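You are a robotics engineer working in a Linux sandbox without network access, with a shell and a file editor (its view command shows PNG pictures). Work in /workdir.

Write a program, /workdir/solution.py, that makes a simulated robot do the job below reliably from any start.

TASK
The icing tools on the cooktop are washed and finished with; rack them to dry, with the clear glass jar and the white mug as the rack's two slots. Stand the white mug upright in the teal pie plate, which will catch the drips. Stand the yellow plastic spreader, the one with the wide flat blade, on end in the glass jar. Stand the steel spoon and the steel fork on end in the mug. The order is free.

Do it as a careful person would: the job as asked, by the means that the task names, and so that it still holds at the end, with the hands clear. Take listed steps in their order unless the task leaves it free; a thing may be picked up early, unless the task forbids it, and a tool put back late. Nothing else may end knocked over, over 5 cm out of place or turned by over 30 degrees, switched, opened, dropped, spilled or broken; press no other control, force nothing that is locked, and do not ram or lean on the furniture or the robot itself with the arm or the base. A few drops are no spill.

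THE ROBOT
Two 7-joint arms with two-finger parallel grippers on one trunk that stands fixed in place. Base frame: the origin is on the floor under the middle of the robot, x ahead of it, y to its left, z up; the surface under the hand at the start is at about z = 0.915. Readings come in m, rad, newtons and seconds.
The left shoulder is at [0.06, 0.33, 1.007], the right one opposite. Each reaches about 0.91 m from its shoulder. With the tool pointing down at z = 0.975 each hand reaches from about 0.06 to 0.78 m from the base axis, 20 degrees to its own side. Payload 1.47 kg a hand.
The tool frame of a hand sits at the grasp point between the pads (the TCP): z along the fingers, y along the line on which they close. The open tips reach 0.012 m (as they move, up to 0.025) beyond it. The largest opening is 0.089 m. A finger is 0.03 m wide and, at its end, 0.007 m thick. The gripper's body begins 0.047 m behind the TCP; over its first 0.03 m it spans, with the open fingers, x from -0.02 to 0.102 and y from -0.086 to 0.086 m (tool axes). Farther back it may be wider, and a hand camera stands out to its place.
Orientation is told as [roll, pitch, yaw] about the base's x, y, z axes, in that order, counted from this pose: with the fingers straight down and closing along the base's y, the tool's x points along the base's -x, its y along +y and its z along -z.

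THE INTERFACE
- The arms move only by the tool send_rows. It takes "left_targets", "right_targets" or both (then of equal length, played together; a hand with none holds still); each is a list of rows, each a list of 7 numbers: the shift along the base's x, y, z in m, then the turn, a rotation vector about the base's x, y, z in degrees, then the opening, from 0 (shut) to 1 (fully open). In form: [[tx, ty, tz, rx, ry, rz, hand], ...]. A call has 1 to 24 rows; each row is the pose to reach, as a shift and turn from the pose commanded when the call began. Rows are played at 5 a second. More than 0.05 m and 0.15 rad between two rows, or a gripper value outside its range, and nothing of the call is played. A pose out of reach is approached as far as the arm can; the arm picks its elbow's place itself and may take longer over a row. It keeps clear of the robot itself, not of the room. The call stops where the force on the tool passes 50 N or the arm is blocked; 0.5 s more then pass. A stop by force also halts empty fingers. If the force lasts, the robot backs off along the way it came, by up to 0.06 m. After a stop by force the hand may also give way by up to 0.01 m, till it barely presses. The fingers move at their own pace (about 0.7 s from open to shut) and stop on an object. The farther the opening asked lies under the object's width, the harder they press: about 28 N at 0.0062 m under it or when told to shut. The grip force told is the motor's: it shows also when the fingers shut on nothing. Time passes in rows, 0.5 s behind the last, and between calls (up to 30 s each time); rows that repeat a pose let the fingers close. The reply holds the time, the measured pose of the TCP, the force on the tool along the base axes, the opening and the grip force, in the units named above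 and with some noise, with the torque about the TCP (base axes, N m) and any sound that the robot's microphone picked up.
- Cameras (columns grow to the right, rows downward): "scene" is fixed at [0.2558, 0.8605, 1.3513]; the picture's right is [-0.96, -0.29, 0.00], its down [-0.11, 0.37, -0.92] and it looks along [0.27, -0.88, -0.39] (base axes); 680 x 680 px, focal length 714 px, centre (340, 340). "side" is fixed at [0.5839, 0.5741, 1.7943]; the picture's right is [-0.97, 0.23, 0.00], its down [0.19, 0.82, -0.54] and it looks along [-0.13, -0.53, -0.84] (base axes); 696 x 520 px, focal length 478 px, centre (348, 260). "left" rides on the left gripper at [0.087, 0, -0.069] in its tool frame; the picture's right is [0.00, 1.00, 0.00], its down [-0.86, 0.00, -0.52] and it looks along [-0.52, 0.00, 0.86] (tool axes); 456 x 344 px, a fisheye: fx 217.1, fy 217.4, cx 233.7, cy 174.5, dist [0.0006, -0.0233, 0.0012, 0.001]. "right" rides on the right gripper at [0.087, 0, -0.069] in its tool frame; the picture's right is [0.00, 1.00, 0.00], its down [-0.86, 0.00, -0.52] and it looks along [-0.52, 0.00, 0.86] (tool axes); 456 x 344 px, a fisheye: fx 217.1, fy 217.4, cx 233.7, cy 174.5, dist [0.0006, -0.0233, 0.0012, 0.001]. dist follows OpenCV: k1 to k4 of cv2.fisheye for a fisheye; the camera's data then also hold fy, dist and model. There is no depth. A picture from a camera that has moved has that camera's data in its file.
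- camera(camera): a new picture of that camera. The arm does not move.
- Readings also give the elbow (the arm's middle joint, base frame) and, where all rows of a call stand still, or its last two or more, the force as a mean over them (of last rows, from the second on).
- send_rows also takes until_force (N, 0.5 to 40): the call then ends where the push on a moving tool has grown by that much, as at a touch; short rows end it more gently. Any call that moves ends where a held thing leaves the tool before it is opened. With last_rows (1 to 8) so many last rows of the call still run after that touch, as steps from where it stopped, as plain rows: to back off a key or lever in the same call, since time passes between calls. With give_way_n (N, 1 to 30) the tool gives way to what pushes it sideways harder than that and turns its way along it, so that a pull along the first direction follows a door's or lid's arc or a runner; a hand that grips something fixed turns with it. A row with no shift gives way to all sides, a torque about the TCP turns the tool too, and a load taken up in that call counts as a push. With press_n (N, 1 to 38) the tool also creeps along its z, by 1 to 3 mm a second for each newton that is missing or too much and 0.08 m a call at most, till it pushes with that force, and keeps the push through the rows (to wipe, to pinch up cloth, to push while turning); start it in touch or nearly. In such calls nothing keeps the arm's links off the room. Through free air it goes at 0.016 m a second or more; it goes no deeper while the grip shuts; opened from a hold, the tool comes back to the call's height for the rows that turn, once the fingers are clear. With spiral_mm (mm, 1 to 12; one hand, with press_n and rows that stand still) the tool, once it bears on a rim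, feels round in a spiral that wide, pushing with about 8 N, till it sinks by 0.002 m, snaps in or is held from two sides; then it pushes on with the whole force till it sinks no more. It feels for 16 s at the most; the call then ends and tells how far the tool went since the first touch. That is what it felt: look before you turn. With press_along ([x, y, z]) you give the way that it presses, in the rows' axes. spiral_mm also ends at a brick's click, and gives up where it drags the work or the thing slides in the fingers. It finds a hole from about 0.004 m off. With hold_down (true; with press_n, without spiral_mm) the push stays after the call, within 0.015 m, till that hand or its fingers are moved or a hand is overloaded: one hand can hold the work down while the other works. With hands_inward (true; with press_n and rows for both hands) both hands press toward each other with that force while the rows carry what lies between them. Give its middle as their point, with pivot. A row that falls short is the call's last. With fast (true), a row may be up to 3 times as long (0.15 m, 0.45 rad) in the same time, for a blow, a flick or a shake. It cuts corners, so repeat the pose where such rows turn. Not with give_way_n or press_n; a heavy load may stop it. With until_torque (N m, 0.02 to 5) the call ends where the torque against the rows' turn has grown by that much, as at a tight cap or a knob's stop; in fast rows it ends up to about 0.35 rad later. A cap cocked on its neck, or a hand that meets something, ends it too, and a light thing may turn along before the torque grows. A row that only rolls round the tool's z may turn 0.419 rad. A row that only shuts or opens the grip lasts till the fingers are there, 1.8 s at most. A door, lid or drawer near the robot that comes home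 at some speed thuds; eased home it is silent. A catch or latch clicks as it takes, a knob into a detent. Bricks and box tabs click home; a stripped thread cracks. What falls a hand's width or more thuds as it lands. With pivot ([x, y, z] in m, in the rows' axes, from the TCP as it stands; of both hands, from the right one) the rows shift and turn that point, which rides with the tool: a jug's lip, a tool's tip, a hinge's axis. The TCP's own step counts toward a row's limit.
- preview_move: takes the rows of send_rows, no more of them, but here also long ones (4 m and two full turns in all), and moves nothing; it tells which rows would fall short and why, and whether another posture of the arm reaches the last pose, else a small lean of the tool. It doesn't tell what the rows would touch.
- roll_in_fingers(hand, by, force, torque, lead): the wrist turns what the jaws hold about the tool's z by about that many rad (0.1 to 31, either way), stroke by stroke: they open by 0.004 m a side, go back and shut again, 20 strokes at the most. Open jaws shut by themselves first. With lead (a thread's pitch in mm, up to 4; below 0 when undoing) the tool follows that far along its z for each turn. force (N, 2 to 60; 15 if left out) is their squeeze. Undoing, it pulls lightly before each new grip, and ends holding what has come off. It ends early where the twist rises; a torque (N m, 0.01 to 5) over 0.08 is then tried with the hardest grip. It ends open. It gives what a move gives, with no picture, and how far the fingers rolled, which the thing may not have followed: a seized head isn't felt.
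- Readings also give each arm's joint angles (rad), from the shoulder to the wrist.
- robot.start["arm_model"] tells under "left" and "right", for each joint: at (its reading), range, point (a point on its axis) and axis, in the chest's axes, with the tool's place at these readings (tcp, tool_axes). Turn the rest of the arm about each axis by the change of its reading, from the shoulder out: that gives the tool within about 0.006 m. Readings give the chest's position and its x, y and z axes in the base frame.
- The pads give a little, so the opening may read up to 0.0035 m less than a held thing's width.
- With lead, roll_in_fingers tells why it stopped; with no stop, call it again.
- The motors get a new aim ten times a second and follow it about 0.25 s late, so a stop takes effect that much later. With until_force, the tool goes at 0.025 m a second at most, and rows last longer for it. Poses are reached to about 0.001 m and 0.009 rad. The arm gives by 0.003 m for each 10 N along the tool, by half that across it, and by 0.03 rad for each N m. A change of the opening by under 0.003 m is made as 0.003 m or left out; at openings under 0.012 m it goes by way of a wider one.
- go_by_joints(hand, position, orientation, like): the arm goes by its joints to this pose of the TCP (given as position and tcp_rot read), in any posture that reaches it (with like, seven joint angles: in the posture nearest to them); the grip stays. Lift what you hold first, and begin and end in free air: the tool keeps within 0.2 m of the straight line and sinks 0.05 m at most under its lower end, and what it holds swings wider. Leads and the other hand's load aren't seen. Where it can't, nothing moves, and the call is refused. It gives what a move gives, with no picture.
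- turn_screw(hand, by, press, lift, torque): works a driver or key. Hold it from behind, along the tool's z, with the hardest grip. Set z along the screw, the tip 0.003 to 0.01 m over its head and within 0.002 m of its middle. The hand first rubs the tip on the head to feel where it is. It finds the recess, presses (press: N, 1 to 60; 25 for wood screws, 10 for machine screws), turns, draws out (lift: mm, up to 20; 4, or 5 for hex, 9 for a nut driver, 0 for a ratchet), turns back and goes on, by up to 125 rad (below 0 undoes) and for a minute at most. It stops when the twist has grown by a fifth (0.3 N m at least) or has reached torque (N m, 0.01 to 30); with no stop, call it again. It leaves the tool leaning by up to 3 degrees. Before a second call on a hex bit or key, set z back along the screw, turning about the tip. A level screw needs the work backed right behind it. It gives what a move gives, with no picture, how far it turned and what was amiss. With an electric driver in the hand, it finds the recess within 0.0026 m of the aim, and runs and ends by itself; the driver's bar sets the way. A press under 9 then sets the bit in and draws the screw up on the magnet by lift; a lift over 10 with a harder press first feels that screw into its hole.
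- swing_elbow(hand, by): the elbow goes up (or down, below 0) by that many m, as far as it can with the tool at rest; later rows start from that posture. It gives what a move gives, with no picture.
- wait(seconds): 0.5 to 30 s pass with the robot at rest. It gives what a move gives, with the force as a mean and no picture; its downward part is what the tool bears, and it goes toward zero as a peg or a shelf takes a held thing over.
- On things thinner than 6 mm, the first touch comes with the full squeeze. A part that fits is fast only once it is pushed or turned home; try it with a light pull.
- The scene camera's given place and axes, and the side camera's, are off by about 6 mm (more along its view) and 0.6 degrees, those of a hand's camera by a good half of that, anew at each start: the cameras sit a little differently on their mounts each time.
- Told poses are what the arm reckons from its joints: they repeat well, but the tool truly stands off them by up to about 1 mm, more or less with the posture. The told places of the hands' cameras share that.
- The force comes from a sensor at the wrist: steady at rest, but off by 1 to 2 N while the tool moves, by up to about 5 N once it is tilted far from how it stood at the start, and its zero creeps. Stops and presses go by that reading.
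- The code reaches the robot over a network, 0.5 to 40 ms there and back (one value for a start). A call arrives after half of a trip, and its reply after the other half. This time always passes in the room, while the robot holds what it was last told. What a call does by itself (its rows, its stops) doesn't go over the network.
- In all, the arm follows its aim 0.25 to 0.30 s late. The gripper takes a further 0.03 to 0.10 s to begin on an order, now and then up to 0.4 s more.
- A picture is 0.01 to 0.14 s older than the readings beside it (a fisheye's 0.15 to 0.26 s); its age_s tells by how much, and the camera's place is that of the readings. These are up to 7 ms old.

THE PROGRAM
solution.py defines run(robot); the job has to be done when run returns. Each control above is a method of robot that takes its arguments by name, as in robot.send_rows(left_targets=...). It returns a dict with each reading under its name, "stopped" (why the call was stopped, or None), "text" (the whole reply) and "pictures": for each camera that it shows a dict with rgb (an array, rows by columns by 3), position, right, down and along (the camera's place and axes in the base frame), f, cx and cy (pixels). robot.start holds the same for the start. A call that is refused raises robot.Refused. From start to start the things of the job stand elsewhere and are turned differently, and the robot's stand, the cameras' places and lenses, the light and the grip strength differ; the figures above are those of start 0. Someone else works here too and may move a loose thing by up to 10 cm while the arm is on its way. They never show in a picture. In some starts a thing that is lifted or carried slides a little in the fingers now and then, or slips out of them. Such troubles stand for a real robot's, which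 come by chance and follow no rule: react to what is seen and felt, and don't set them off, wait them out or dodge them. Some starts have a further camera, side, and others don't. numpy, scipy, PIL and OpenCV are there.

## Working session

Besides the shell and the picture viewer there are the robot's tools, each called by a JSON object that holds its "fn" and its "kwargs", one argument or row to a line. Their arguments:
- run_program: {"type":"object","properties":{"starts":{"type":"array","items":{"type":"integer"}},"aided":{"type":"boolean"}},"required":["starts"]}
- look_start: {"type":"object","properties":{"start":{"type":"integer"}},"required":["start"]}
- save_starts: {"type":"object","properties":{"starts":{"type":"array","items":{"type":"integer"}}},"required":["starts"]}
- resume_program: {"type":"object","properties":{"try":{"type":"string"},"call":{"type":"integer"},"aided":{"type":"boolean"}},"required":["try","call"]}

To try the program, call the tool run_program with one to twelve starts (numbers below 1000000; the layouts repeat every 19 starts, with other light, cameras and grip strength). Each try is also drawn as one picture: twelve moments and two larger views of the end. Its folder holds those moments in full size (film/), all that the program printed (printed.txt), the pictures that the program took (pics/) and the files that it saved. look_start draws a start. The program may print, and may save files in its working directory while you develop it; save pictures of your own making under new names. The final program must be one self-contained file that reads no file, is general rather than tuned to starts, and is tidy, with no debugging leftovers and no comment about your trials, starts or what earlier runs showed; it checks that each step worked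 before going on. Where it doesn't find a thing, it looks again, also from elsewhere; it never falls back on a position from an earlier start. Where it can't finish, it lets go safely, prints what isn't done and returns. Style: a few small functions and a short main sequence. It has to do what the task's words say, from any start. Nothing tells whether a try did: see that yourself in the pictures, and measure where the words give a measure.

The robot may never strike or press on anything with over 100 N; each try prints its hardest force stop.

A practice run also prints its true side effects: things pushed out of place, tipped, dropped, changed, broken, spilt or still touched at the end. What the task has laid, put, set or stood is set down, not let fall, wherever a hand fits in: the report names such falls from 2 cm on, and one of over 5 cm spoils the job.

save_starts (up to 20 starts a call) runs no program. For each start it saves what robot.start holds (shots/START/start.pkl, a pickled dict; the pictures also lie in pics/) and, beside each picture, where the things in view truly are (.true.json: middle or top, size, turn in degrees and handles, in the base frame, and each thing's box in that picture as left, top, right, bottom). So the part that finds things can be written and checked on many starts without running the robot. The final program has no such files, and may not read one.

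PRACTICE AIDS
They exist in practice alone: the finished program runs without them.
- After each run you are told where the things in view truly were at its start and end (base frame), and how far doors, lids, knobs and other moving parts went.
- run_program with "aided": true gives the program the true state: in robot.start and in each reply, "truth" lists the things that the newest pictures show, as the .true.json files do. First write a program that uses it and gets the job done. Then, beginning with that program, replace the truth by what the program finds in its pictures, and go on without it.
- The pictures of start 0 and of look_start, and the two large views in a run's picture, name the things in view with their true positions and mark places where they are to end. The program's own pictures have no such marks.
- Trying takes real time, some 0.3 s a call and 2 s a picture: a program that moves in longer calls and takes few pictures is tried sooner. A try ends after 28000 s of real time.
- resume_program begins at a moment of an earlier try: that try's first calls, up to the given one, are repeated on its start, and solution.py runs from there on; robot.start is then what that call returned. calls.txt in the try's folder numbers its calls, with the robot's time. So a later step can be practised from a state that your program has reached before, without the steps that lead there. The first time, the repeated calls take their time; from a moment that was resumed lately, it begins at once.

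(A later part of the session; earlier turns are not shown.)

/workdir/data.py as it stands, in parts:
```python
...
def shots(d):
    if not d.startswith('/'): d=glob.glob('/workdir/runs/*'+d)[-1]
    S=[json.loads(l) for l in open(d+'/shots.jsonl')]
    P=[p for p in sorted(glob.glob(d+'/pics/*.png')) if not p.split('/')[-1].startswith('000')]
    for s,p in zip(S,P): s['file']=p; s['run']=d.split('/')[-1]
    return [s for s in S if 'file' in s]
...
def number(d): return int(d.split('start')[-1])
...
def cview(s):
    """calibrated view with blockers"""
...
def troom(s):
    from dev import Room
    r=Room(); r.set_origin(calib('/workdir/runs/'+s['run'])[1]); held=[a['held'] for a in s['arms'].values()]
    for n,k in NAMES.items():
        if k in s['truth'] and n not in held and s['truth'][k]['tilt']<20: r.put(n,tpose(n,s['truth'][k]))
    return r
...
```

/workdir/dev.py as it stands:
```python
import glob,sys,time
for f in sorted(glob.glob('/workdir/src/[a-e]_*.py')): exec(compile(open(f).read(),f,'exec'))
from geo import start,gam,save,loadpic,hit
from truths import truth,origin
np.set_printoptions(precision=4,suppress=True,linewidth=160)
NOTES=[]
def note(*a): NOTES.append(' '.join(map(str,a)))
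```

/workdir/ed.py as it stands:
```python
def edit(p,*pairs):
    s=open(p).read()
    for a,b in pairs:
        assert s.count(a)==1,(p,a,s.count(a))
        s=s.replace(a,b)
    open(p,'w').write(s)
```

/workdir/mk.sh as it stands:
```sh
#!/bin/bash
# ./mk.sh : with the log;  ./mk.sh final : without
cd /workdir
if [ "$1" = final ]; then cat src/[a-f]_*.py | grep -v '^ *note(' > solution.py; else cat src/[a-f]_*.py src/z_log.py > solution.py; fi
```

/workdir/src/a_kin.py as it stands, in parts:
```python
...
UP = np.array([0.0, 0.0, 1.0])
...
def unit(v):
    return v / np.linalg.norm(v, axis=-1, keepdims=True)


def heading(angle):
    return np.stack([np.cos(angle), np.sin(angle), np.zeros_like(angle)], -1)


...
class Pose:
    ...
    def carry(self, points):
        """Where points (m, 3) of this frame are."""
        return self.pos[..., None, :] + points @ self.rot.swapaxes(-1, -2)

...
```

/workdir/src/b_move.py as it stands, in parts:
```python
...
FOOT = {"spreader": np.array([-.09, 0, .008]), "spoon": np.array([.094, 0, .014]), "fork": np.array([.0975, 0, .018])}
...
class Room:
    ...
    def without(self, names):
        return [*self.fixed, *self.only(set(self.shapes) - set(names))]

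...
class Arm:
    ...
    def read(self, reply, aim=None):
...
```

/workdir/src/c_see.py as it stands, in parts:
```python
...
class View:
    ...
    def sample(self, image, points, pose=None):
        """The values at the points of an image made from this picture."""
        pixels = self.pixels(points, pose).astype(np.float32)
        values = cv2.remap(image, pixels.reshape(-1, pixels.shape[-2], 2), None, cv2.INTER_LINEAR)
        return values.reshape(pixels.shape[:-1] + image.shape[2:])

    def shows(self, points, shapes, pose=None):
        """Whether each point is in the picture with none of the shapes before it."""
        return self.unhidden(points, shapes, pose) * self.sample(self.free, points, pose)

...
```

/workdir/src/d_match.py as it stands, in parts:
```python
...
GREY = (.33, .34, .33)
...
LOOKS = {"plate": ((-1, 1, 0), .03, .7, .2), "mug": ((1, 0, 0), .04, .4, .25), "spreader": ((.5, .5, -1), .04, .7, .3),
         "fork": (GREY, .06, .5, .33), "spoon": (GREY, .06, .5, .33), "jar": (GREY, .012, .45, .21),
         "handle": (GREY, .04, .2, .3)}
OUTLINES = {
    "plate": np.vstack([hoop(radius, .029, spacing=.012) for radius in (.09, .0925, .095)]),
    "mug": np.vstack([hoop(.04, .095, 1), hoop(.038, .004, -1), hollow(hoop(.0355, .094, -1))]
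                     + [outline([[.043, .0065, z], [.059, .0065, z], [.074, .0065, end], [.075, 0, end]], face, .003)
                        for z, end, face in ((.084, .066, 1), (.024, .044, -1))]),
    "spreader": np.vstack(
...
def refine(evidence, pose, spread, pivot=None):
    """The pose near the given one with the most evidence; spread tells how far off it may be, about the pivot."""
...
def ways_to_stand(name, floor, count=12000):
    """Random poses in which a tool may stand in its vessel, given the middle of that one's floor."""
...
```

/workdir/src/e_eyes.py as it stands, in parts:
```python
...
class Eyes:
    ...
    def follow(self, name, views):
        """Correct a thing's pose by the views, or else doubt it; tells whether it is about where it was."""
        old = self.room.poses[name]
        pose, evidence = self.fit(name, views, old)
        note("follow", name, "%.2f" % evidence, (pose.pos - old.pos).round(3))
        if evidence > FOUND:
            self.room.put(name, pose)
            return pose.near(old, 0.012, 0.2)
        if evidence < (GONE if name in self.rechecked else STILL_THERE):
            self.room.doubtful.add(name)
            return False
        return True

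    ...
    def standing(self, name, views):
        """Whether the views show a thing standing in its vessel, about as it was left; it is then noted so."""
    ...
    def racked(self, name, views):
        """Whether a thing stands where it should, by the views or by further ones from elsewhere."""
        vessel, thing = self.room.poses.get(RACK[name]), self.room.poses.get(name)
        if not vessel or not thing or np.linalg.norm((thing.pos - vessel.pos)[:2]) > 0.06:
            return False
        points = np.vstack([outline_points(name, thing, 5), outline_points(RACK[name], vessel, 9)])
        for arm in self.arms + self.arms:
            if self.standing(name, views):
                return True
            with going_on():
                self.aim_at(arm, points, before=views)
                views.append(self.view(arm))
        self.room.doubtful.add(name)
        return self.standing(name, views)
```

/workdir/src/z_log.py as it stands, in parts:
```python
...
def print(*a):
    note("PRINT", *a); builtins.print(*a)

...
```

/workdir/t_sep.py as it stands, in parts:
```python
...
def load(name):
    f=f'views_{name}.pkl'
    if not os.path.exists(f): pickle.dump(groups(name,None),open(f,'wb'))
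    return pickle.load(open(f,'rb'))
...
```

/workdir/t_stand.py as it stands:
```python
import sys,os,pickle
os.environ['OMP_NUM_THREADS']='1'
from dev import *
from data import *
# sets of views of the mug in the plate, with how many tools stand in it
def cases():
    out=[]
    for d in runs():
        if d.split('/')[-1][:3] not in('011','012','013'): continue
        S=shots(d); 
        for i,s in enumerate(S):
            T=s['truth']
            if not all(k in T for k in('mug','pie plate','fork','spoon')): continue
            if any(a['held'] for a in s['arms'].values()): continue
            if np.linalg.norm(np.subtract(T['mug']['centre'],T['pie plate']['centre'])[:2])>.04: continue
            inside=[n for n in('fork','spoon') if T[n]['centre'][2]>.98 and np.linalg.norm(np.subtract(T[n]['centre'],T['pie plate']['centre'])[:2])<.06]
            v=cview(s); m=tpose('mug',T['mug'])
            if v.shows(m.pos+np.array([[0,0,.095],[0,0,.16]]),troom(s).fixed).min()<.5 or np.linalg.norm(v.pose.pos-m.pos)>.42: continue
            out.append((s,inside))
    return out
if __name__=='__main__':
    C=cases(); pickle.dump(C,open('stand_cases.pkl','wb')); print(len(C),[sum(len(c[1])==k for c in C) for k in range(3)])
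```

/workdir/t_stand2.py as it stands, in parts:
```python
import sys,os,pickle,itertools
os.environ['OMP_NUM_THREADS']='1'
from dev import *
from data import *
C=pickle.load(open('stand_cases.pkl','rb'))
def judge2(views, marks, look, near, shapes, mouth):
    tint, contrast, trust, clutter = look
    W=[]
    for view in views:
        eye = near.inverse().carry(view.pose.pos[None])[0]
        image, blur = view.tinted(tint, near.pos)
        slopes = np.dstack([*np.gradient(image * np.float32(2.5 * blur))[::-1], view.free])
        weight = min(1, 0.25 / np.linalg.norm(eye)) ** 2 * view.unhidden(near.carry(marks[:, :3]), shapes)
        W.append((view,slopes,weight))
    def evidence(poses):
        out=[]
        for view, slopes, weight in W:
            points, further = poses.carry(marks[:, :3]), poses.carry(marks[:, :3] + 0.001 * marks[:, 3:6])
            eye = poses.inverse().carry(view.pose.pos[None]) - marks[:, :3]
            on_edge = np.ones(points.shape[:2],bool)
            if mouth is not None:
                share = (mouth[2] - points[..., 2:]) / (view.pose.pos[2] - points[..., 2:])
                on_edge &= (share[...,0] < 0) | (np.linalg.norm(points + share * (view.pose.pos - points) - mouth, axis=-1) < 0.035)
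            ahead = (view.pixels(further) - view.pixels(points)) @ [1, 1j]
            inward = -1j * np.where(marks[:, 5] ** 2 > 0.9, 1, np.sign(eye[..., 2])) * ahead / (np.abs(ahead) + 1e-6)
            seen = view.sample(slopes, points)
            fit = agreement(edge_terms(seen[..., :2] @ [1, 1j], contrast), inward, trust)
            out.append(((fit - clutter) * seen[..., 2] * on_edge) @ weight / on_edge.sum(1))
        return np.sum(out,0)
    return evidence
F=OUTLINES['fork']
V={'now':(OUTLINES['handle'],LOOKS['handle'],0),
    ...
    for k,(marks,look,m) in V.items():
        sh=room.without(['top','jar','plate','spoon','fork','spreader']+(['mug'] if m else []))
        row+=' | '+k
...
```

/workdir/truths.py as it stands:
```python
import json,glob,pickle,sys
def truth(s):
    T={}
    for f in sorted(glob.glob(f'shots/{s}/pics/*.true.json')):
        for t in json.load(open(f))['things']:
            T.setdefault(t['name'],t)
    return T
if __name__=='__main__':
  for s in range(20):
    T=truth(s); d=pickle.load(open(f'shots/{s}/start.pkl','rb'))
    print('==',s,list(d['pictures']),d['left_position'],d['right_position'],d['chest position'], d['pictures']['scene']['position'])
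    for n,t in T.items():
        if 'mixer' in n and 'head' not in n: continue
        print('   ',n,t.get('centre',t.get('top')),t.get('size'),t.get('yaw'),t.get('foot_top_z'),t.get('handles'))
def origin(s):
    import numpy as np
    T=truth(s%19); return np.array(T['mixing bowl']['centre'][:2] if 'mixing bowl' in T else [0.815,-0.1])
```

View /workdir/viz/o.jpg

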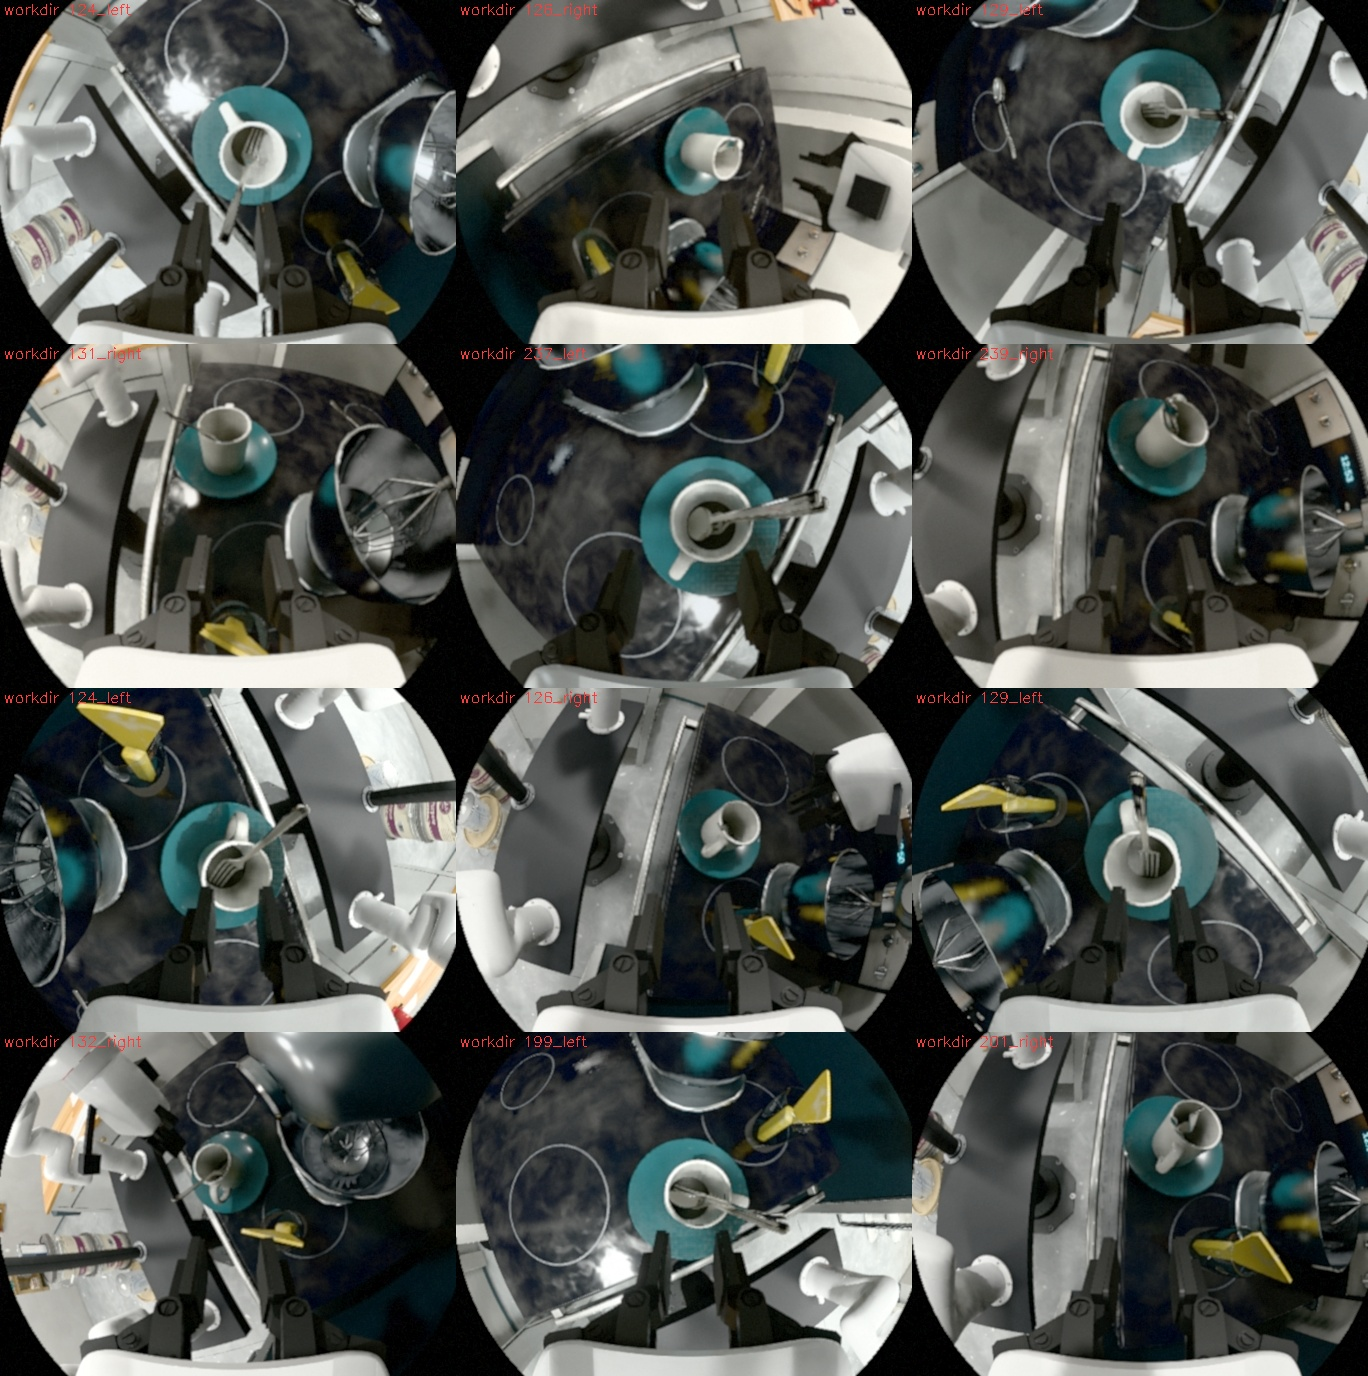

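```bash
cd /workdir && sed -i "s/not in('011','012','013')/not in('011','012','013','014','015','016')/" t_stand.py && nproc && time python3 t_stand.py && cat > t_stand3.py <<'E'
import sys,os,pickle,itertools
os.environ['OMP_NUM_THREADS']='1'
from dev import *
from data import *
src=open('t_stand2.py').read()
exec(src[src.index('C=pickle'):src.index("F=OUTLINES")])
F=OUTLINES['fork']; RED=(1,0,0)
V={'now':(OUTLINES['handle'],LOOKS['handle'],0),
   'red':(OUTLINES['handle'],(RED,.04,.2,.3),0),
   'redneck':(F[F[:,0]<.03],(RED,.04,0,.3),1),
   'r-g':(OUTLINES['handle'],((1.5,-.5,0),.04,.2,.3),0),
   'r-gneck':(F[F[:,0]<.03],((1.5,-.5,0),.04,0,.3),1)}
groups=[(k,[c[0] for c in g]) for k,g in itertools.groupby(C,lambda c:(c[0]['run'],tuple(c[1])))]
part=int(sys.argv[1]); out=[]
for (run,inside),S in groups[part::2]:
    s=S[-1]; room=troom(s); mug=room.poses['mug']
    if inside:
        k=[i for i,x in enumerate(S) if x['tag'].startswith('racked')]
        if not k: continue
        S=S[k[0]:]
    views=[cview(x) for x in S[:5]]
    tries=ways_to_stand('fork',mug.pos+.006*UP,6000); tip=-FOOT['fork'][None]
    if inside: c=np.array(s['truth']['fork' if 'fork' in inside else 'spoon']['centre']); d=unit((c-mug.pos)*[1,1,0])
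    else: d=heading(np.array(float(number(run))))
    tries=tries[np.linalg.norm((tries.carry(tip)[:,0]-mug.pos-.03*d)[:,:2],axis=1)<.06]
    res={}
    for k,(marks,look,m) in V.items():
        sh=room.without(['top','jar','plate','spoon','fork','spreader']+(['mug'] if m else []))
        res[k]=[]
        for n in sorted({1,min(2,len(S)),min(3,len(S)),min(5,len(S))}):
            seen=judge2(views[:n],marks,look,tries[0],sh,mug.pos+.095*UP if m else None)
            sc=np.concatenate([seen(tries[j:j+1000]) for j in range(0,len(tries.pos),1000)])
            res[k].append(refine(seen,tries[sc.argmax()],[0.001, 0.002, 0.002, 0.2, 0.02, 0.02])[1])
    out.append((len(inside),run,res))
pickle.dump(out,open(f'stand_out{part}.pkl','wb'))
E
(timeout 560 python3 t_stand3.py 0 > o1.txt 2>&1 &) ; (timeout 560 python3 t_stand3.py 1 > o2.txt 2>&1 &) ; sleep 5; cat o1.txt o2.txt
```

```text
2
282 [76, 91, 115]
real	0m35.333s
user	0m26.625s
sys	0m2.920s
```

```bash
cd /workdir && while pgrep -f t_stand3 >/dev/null; do sleep 5; done; cat o1.txt o2.txt; python3 - <<'E'
import pickle,numpy as np
O=pickle.load(open('stand_out0.pkl','rb'))+pickle.load(open('stand_out1.pkl','rb'))
np.set_printoptions(precision=2,suppress=True,linewidth=200)
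for k in O[0][2]:
    neg=np.sort([max(r[k]) for n,_,r in O if n==0])[::-1]; pos=np.sort([max(r[k]) for n,_,r in O if n]); first=np.sort([r[k][0] for n,_,r in O if n])
    print(k,len(neg),len(pos),'\n  neg',neg[:12],'\n  pos',pos[:16],'\n  first',np.percentile(first,[5,10,25,50]))
E
```

```text
now 47 36 
  neg [0.39 0.33 0.28 0.21 0.21 0.2  0.19 0.18 0.17 0.15 0.15 0.14] 
  pos [0.02 0.14 0.15 0.18 0.19 0.19 0.2  0.21 0.22 0.22 0.24 0.26 0.27 0.27 0.27 0.28] 
  first [0.14 0.15 0.21 0.28]
red 47 36 
  neg [0.39 0.33 0.33 0.23 0.22 0.22 0.22 0.18 0.16 0.16 0.16 0.14] 
  pos [0.03 0.15 0.18 0.18 0.2  0.2  0.21 0.25 0.25 0.25 0.28 0.28 0.28 0.29 0.29 0.3 ] 
  first [0.14 0.15 0.24 0.31]
redneck 47 36 
  neg [0.5  0.42 0.38 0.32 0.24 0.2  0.2  0.19 0.18 0.13 0.13 0.12] 
  pos [0.13 0.13 0.18 0.2  0.24 0.25 0.25 0.26 0.26 0.27 0.3  0.3  0.32 0.33 0.33 0.34] 
  first [0.16 0.19 0.26 0.34]
r-g 47 36 
  neg [0.41 0.33 0.32 0.24 0.23 0.22 0.22 0.18 0.16 0.16 0.16 0.14] 
  pos [0.05 0.15 0.17 0.18 0.21 0.21 0.22 0.26 0.26 0.26 0.27 0.28 0.28 0.29 0.3  0.32] 
  first [0.14 0.15 0.23 0.32]
r-gneck 47 36 
  neg [0.51 0.42 0.39 0.33 0.24 0.21 0.2  0.2  0.17 0.13 0.13 0.13] 
  pos [0.13 0.15 0.19 0.22 0.24 0.25 0.26 0.26 0.27 0.27 0.27 0.3  0.31 0.33 0.33 0.35] 
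  first [0.18 0.21 0.27 0.35]
```

```bash
cd /workdir && python3 - <<'E'
import pickle,numpy as np
O=pickle.load(open('stand_out0.pkl','rb'))+pickle.load(open('stand_out1.pkl','rb'))
for n,run,r in sorted(O,key=lambda o:-max(o[2]['redneck']))[:]:
    if n==0 and max(r['redneck'])>.19: print(n,run,np.round(r['redneck'],2),np.round(r['now'],2))
for n,run,r in O:
    if n and max(r['redneck'])<.22: print(n,run,np.round(r['redneck'],2),np.round(r['now'],2))
E
cat > t_ring.py <<'E'
import sys,os,pickle,itertools
from dev import *
from data import *
C=pickle.load(open('stand_cases.pkl','rb'))
rows=[];res=[]
for s,inside in C:
    room=troom(s); mug=room.poses['mug']; plate=room.poses['plate']; v=cview(s)
    ang,rad=np.meshgrid(np.radians(np.arange(0,360,1.5)),np.linspace(.045,.085,17))
    pts=plate.pos+rad[...,None]*heading(ang)+.018*UP
    ok=v.shows(pts.reshape(-1,3),room.without(['top','jar','plate','spoon','fork'])).reshape(rad.shape)
    c=v.sample(v.colour,pts)
    teal=(c[...,1]-c[...,0])/(c[...,1]+.02)
    res.append((s['run'],s['n'],s['tag'],len(inside),teal,ok,c,np.linalg.norm((v.pose.pos-mug.pos)[:2]),v.pose.pos[2]))
pickle.dump(res,open('ring.pkl','wb'))
E
python3 t_ring.py; python3 - <<'E'
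import pickle,numpy as np,cv2
R=pickle.load(open('/workdir/ring.pkl','rb'))
cols=[]
for k in range(3):
    X=[r for r in R if r[3]==k and r[7]<.12][:26]; ims=[]
    for r in X:
        im=(r[6]*255*(.35+.65*r[5][...,None])); im[...,2]+=90*(r[5]<.5); ims.append(np.pad(im,((0,2),(0,4),(0,0))))
    while len(ims)<26: ims.append(0*ims[0])
    cols.append(np.vstack(ims)); print(len([r for r in R if r[3]==k and r[7]<.12]))
im=cv2.resize(np.hstack(cols).clip(0,255).astype(np.uint8),None,fx=2,fy=2)
cv2.imwrite('/workdir/viz/o.jpg',im[:,:,::-1])
E
```

```text
0 015_start1008 [0.1 0.5] [0.02 0.28]
0 013_start27 [0.42] [0.33]
0 016_start2009 [0.38] [0.39]
0 012_start23 [0.32] [0.]
0 011_start8 [0.03 0.24] [0.05 0.19]
0 016_start2006 [0.18 0.2 ] [0.2  0.09]
0 011_start13 [ 0.03  0.2   0.09 -0.35] [ 0.07  0.21 -0.03 -0.33]
1 013_start32 [ 0.13 -0.12 -0.26  0.04] [ 0.14 -0.17 -0.29 -0.37]
2 015_start1008 [0.18] [0.2]
1 016_start2005 [ 0.2   0.02 -0.05 -0.13] [ 0.15  0.01 -0.19 -0.38]
1 016_start2007 [0.13] [0.02]
7
26
46
```

View /workdir/viz/o.jpg

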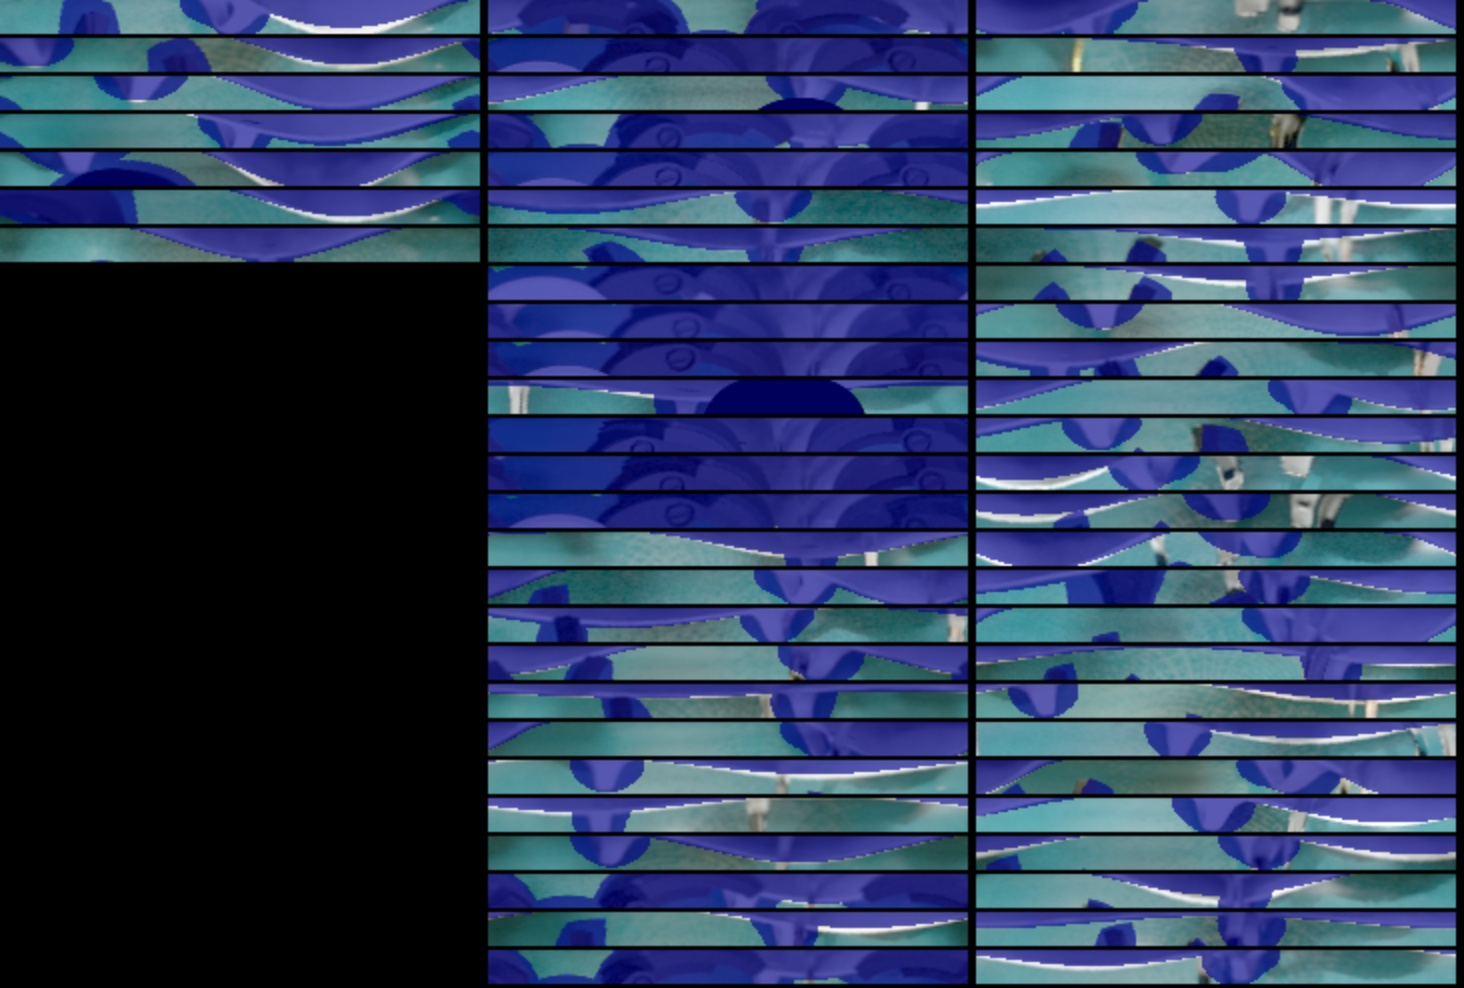

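```bash
cd /workdir && cat > t_stand4.py <<'E'
import sys,os,pickle,itertools
os.environ['OMP_NUM_THREADS']='1'
from dev import *
from data import *
src=open('t_stand2.py').read()
exec(src[src.index('def judge2'):src.index("F=OUTLINES")])
F=OUTLINES['fork']; RED=(1,0,0)
V={'now':(OUTLINES['handle'],LOOKS['handle'],0),
   'red':(OUTLINES['handle'],(RED,.04,.2,.3),0),
   'red0':(OUTLINES['handle'],(RED,.04,0,.3),0),
   'redneck':(F[F[:,0]<.03],(RED,.04,0,.3),1)}
for run in sys.argv[1:]:
  for tag,g in itertools.groupby(shots(run),lambda s:s['tag']):
    S=list(g)
    if tag not in('racked fork','racked spoon') or len(S)<3: continue
    S=S[:5]; s=S[0]; room=troom(s); mug=room.poses['mug']; views=[cview(x) for x in S]
    tries=ways_to_stand('fork',mug.pos+.006*UP,8000); tip=-FOOT['fork'][None]
    c=np.array(s['truth'][tag[7:]]['centre']); d=unit((c-mug.pos)*[1,1,0])
    tries=tries[np.linalg.norm((tries.carry(tip)[:,0]-mug.pos-.03*d)[:,:2],axis=1)<.06]
    print(run,tag,[round(float(np.linalg.norm(v.pose.pos-mug.pos-.12*UP)),2) for v in views])
    for k,(marks,look,m) in V.items():
        sh=room.without(['top','jar','plate','spoon','fork','spreader']+(['mug'] if m else [])); row='   %8s'%k
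        for w in(1,2):
          row+=' |'
          for n in range(1,len(views)+1):
            seen=judge2(views[max(0,n-w):n],marks,look,tries[0],sh,mug.pos+.095*UP if m else None)
            sc=np.concatenate([seen(tries[j:j+1000]) for j in range(0,len(tries.pos),1000)])
            row+=' %5.2f'%refine(seen,tries[sc.argmax()],[0.001, 0.002, 0.002, 0.2, 0.02, 0.02])[1]
        print(row,flush=True)
E
python3 t_stand4.py 013_start32 016_start2004 > o1.txt 2>&1 & python3 t_stand4.py 016_start2005 015_start1004 > o2.txt 2>&1; wait; cat o1.txt o2.txt
```

```text
013_start32 racked fork [0.22, 0.41, 0.22, 0.31]
        now |  0.14  0.12  0.14  0.14 |  0.14  0.14  0.07 -0.00
        red |  0.06  0.12  0.15  0.12 |  0.06  0.18  0.09  0.02
       red0 |  0.19  0.16  0.29  0.19 |  0.19  0.20  0.18  0.10
    redneck |  0.15  0.16  0.31  0.14 |  0.15  0.20  0.18  0.11
013_start32 racked spoon [0.2, 0.36, 0.41]
        now |  0.13  0.10 -0.00 |  0.13  0.10  0.08
        red |  0.14  0.11  0.00 |  0.14  0.14  0.06
       red0 |  0.33  0.12  0.01 |  0.33  0.21  0.08
    redneck |  0.28  0.11  0.02 |  0.28  0.21  0.05
013_start32 racked fork [0.21, 0.33, 0.23]
        now |  0.22  0.02  0.31 |  0.22  0.10  0.23
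        red |  0.22  0.02  0.32 |  0.22  0.13  0.25
       red0 |  0.34  0.05  0.33 |  0.34  0.27  0.12
    redneck |  0.27  0.07  0.23 |  0.27  0.19  0.15
016_start2004 racked fork [0.21, 0.36, 0.2, 0.39]
        now |  0.17  0.11  0.25  0.07 |  0.17  0.02 -0.02  0.29
        red |  0.18  0.13  0.37  0.07 |  0.18  0.02  0.03  0.30
       red0 |  0.38  0.16  0.41  0.11 |  0.38  0.26  0.12  0.34
    redneck |  0.41  0.11  0.43  0.09 |  0.41  0.16  0.27  0.31
016_start2004 racked spoon [0.19, 0.38, 0.37]
        now |  0.32  0.15  0.16 |  0.32  0.31  0.14
        red |  0.30  0.15  0.16 |  0.30  0.24  0.17
       red0 |  0.29  0.17  0.18 |  0.29  0.28  0.13
    redneck |  0.33  0.14  0.11 |  0.33  0.25  0.15
016_start2004 racked fork [0.23, 0.29, 0.26]
        now |  0.34  0.29  0.18 |  0.34  0.32  0.27
        red |  0.35  0.28  0.30 |  0.35  0.33  0.03
       red0 |  0.33  0.16  0.29 |  0.33  0.31  0.07
    redneck |  0.34  0.13  0.19 |  0.34  0.34  0.15
016_start2005 racked fork [0.24, 0.39, 0.24, 0.32]
        now |  0.12 -0.00  0.17 -0.00 |  0.12 -0.01 -0.05 -0.03
        red |  0.16  0.00  0.19 -0.01 |  0.16  0.03 -0.00  0.01
       red0 |  0.28  0.07  0.17  0.03 |  0.28  0.27  0.20 -0.00
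    redneck |  0.20  0.06  0.15  0.01 |  0.20  0.09  0.14  0.04
016_start2005 racked spoon [0.19, 0.38, 0.24, 0.32]
        now |  0.40  0.12  0.27  0.24 |  0.40  0.21  0.08  0.13
        red |  0.43  0.12  0.28  0.25 |  0.43  0.25  0.07  0.17
       red0 |  0.42  0.07  0.31  0.27 |  0.42  0.28  0.33  0.30
    redneck |  0.39  0.06  0.25  0.27 |  0.39  0.24  0.20  0.19
016_start2005 racked fork [0.18, 0.3, 0.25]
        now |  0.23 -0.06  0.26 |  0.23 -0.02 -0.00
        red |  0.25 -0.07  0.26 |  0.25 -0.04  0.10
       red0 |  0.28 -0.05  0.28 |  0.28  0.06  0.03
    redneck |  0.25 -0.05  0.28 |  0.25  0.01  0.09
015_start1004 racked spoon [0.23, 0.4, 0.26, 0.26, 0.39]
        now |  0.18  0.11  0.11  0.15  0.10 |  0.18  0.15  0.11  0.15  0.18
        red |  0.47  0.11  0.12  0.27  0.12 |  0.47  0.17  0.12  0.11  0.19
       red0 |  0.46  0.11  0.31  0.32  0.12 |  0.46  0.14  0.15  0.20  0.27
    redneck |  0.45  0.10  0.15  0.29  0.08 |  0.45  0.35  0.11  0.18  0.29
015_start1004 racked spoon [0.26, 0.33, 0.24, 0.36]
        now |  0.23  0.12  0.13  0.13 |  0.23  0.04  0.06  0.12
        red |  0.23  0.10  0.14  0.14 |  0.23  0.06  0.14  0.13
       red0 |  0.33  0.17  0.39  0.14 |  0.33  0.24  0.19  0.16
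    redneck |  0.34  0.10  0.35  0.17 |  0.34  0.23  0.19  0.17
```

```bash
cd /workdir && cp -r src old/src_016 && python3 - <<'E'
from ed import edit
edit('src/d_match.py',('"handle": (GREY, .04, .2, .3)}','"handle": ((1, 0, 0), .04, 0, .3)}'))
edit('src/e_eyes.py',('''            if self.standing(name, views):
                return True
''','''            if self.standing(name, views[-2:]):
                return True
'''),('''        self.room.doubtful.add(name)
        return self.standing(name, views)''','''        self.room.doubtful.add(name)
        return self.standing(name, views[-2:])'''))
E
./mk.sh final && python3 - <<'E'
import ast
s=open('/workdir/solution.py').read(); ast.parse(s); print(len(s.split('\n')), max(map(len,s.split('\n'))))
E
grep -nE "note\(|Spy|truth|open\(|log\b" solution.py; python3 -m pyflakes solution.py 2>&1 | head; cat fk.sh; cat slides.py | head -30; python3 slides.py 016 | tail -30
```

```text
1344 120
python3.13: No module named pyflakes
#!/bin/bash
# run the fake on the given starts with two workers
printf '%s\n' "$@" | xargs -P2 -n1 timeout 120 python3 fake.py 2>&1 | sort -n | cut -c1-260
import glob,re,sys
for d in sorted(glob.glob('runs/'+sys.argv[1]+'*')):
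    try: L=open(d+'/log.txt').read().split('\n')
    except: continue
    out=[]; last={}; prev=''; n=0
    for l in L:
        m=re.match(r'  (\d+) ',l)
        if m: n=int(m.group(1)); prev=l
        if 'inhand' in l:
            name=l.split()[1]; v=[int(x) for x in re.search(r'mm \[(.*?)\]',l).group(1).split()]
            gap=re.search(r'gap (\S+)',prev); gap=float(gap.group(1)) if gap else None
            if gap is None: continue
            if gap>.03: continue
            key=(name,prev.split()[3] if len(prev.split())>3 else '')
            o=last.get(key,[0,0,0])
            if max(abs(a-b) for a,b in zip(v,o))>=5: out.append('%d:%s%s%s'%(n,name[:3],v,'OUT' if gap<.0012 else '')); last[key]=v
        if l.startswith('STEP'): last={}
    print(d[5:],' '.join(out)[:330].replace(', ',','))
016_start1004 23:mug[-1,0,8] 49:spr[-3,0,5] 63:spr[1,-1,8] 125:spo[-14,-1,16]OUT 142:spo[-5,1,1]
016_start2001 70:spr[-7,-2,4] 71:spr[-4,-1,11] 76:spr[-4,0,3]
016_start2002 46:spr[7,-1,17] 47:spr[7,-1,28]OUT 67:spr[4,0,7] 123:spo[3,-3,-5]
016_start2003 51:spr[7,2,19] 73:spr[1,0,9] 85:spr[-5,1,7] 90:spr[5,-2,6] 128:spo[3,4,-5]
016_start2004 147:spo[5,-3,-3]
016_start2005 50:spr[-6,0,2]
016_start2006 
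016_start2007 
016_start2008 72:spr[8,1,1] 79:spr[3,0,2] 127:spo[6,4,-5]
016_start2009 53:spr[1,0,5]
016_start2016 148:spo[4,5,-3] 167:spo[0,0,0]
016_start2017 126:spo[2,-5,-5]
```

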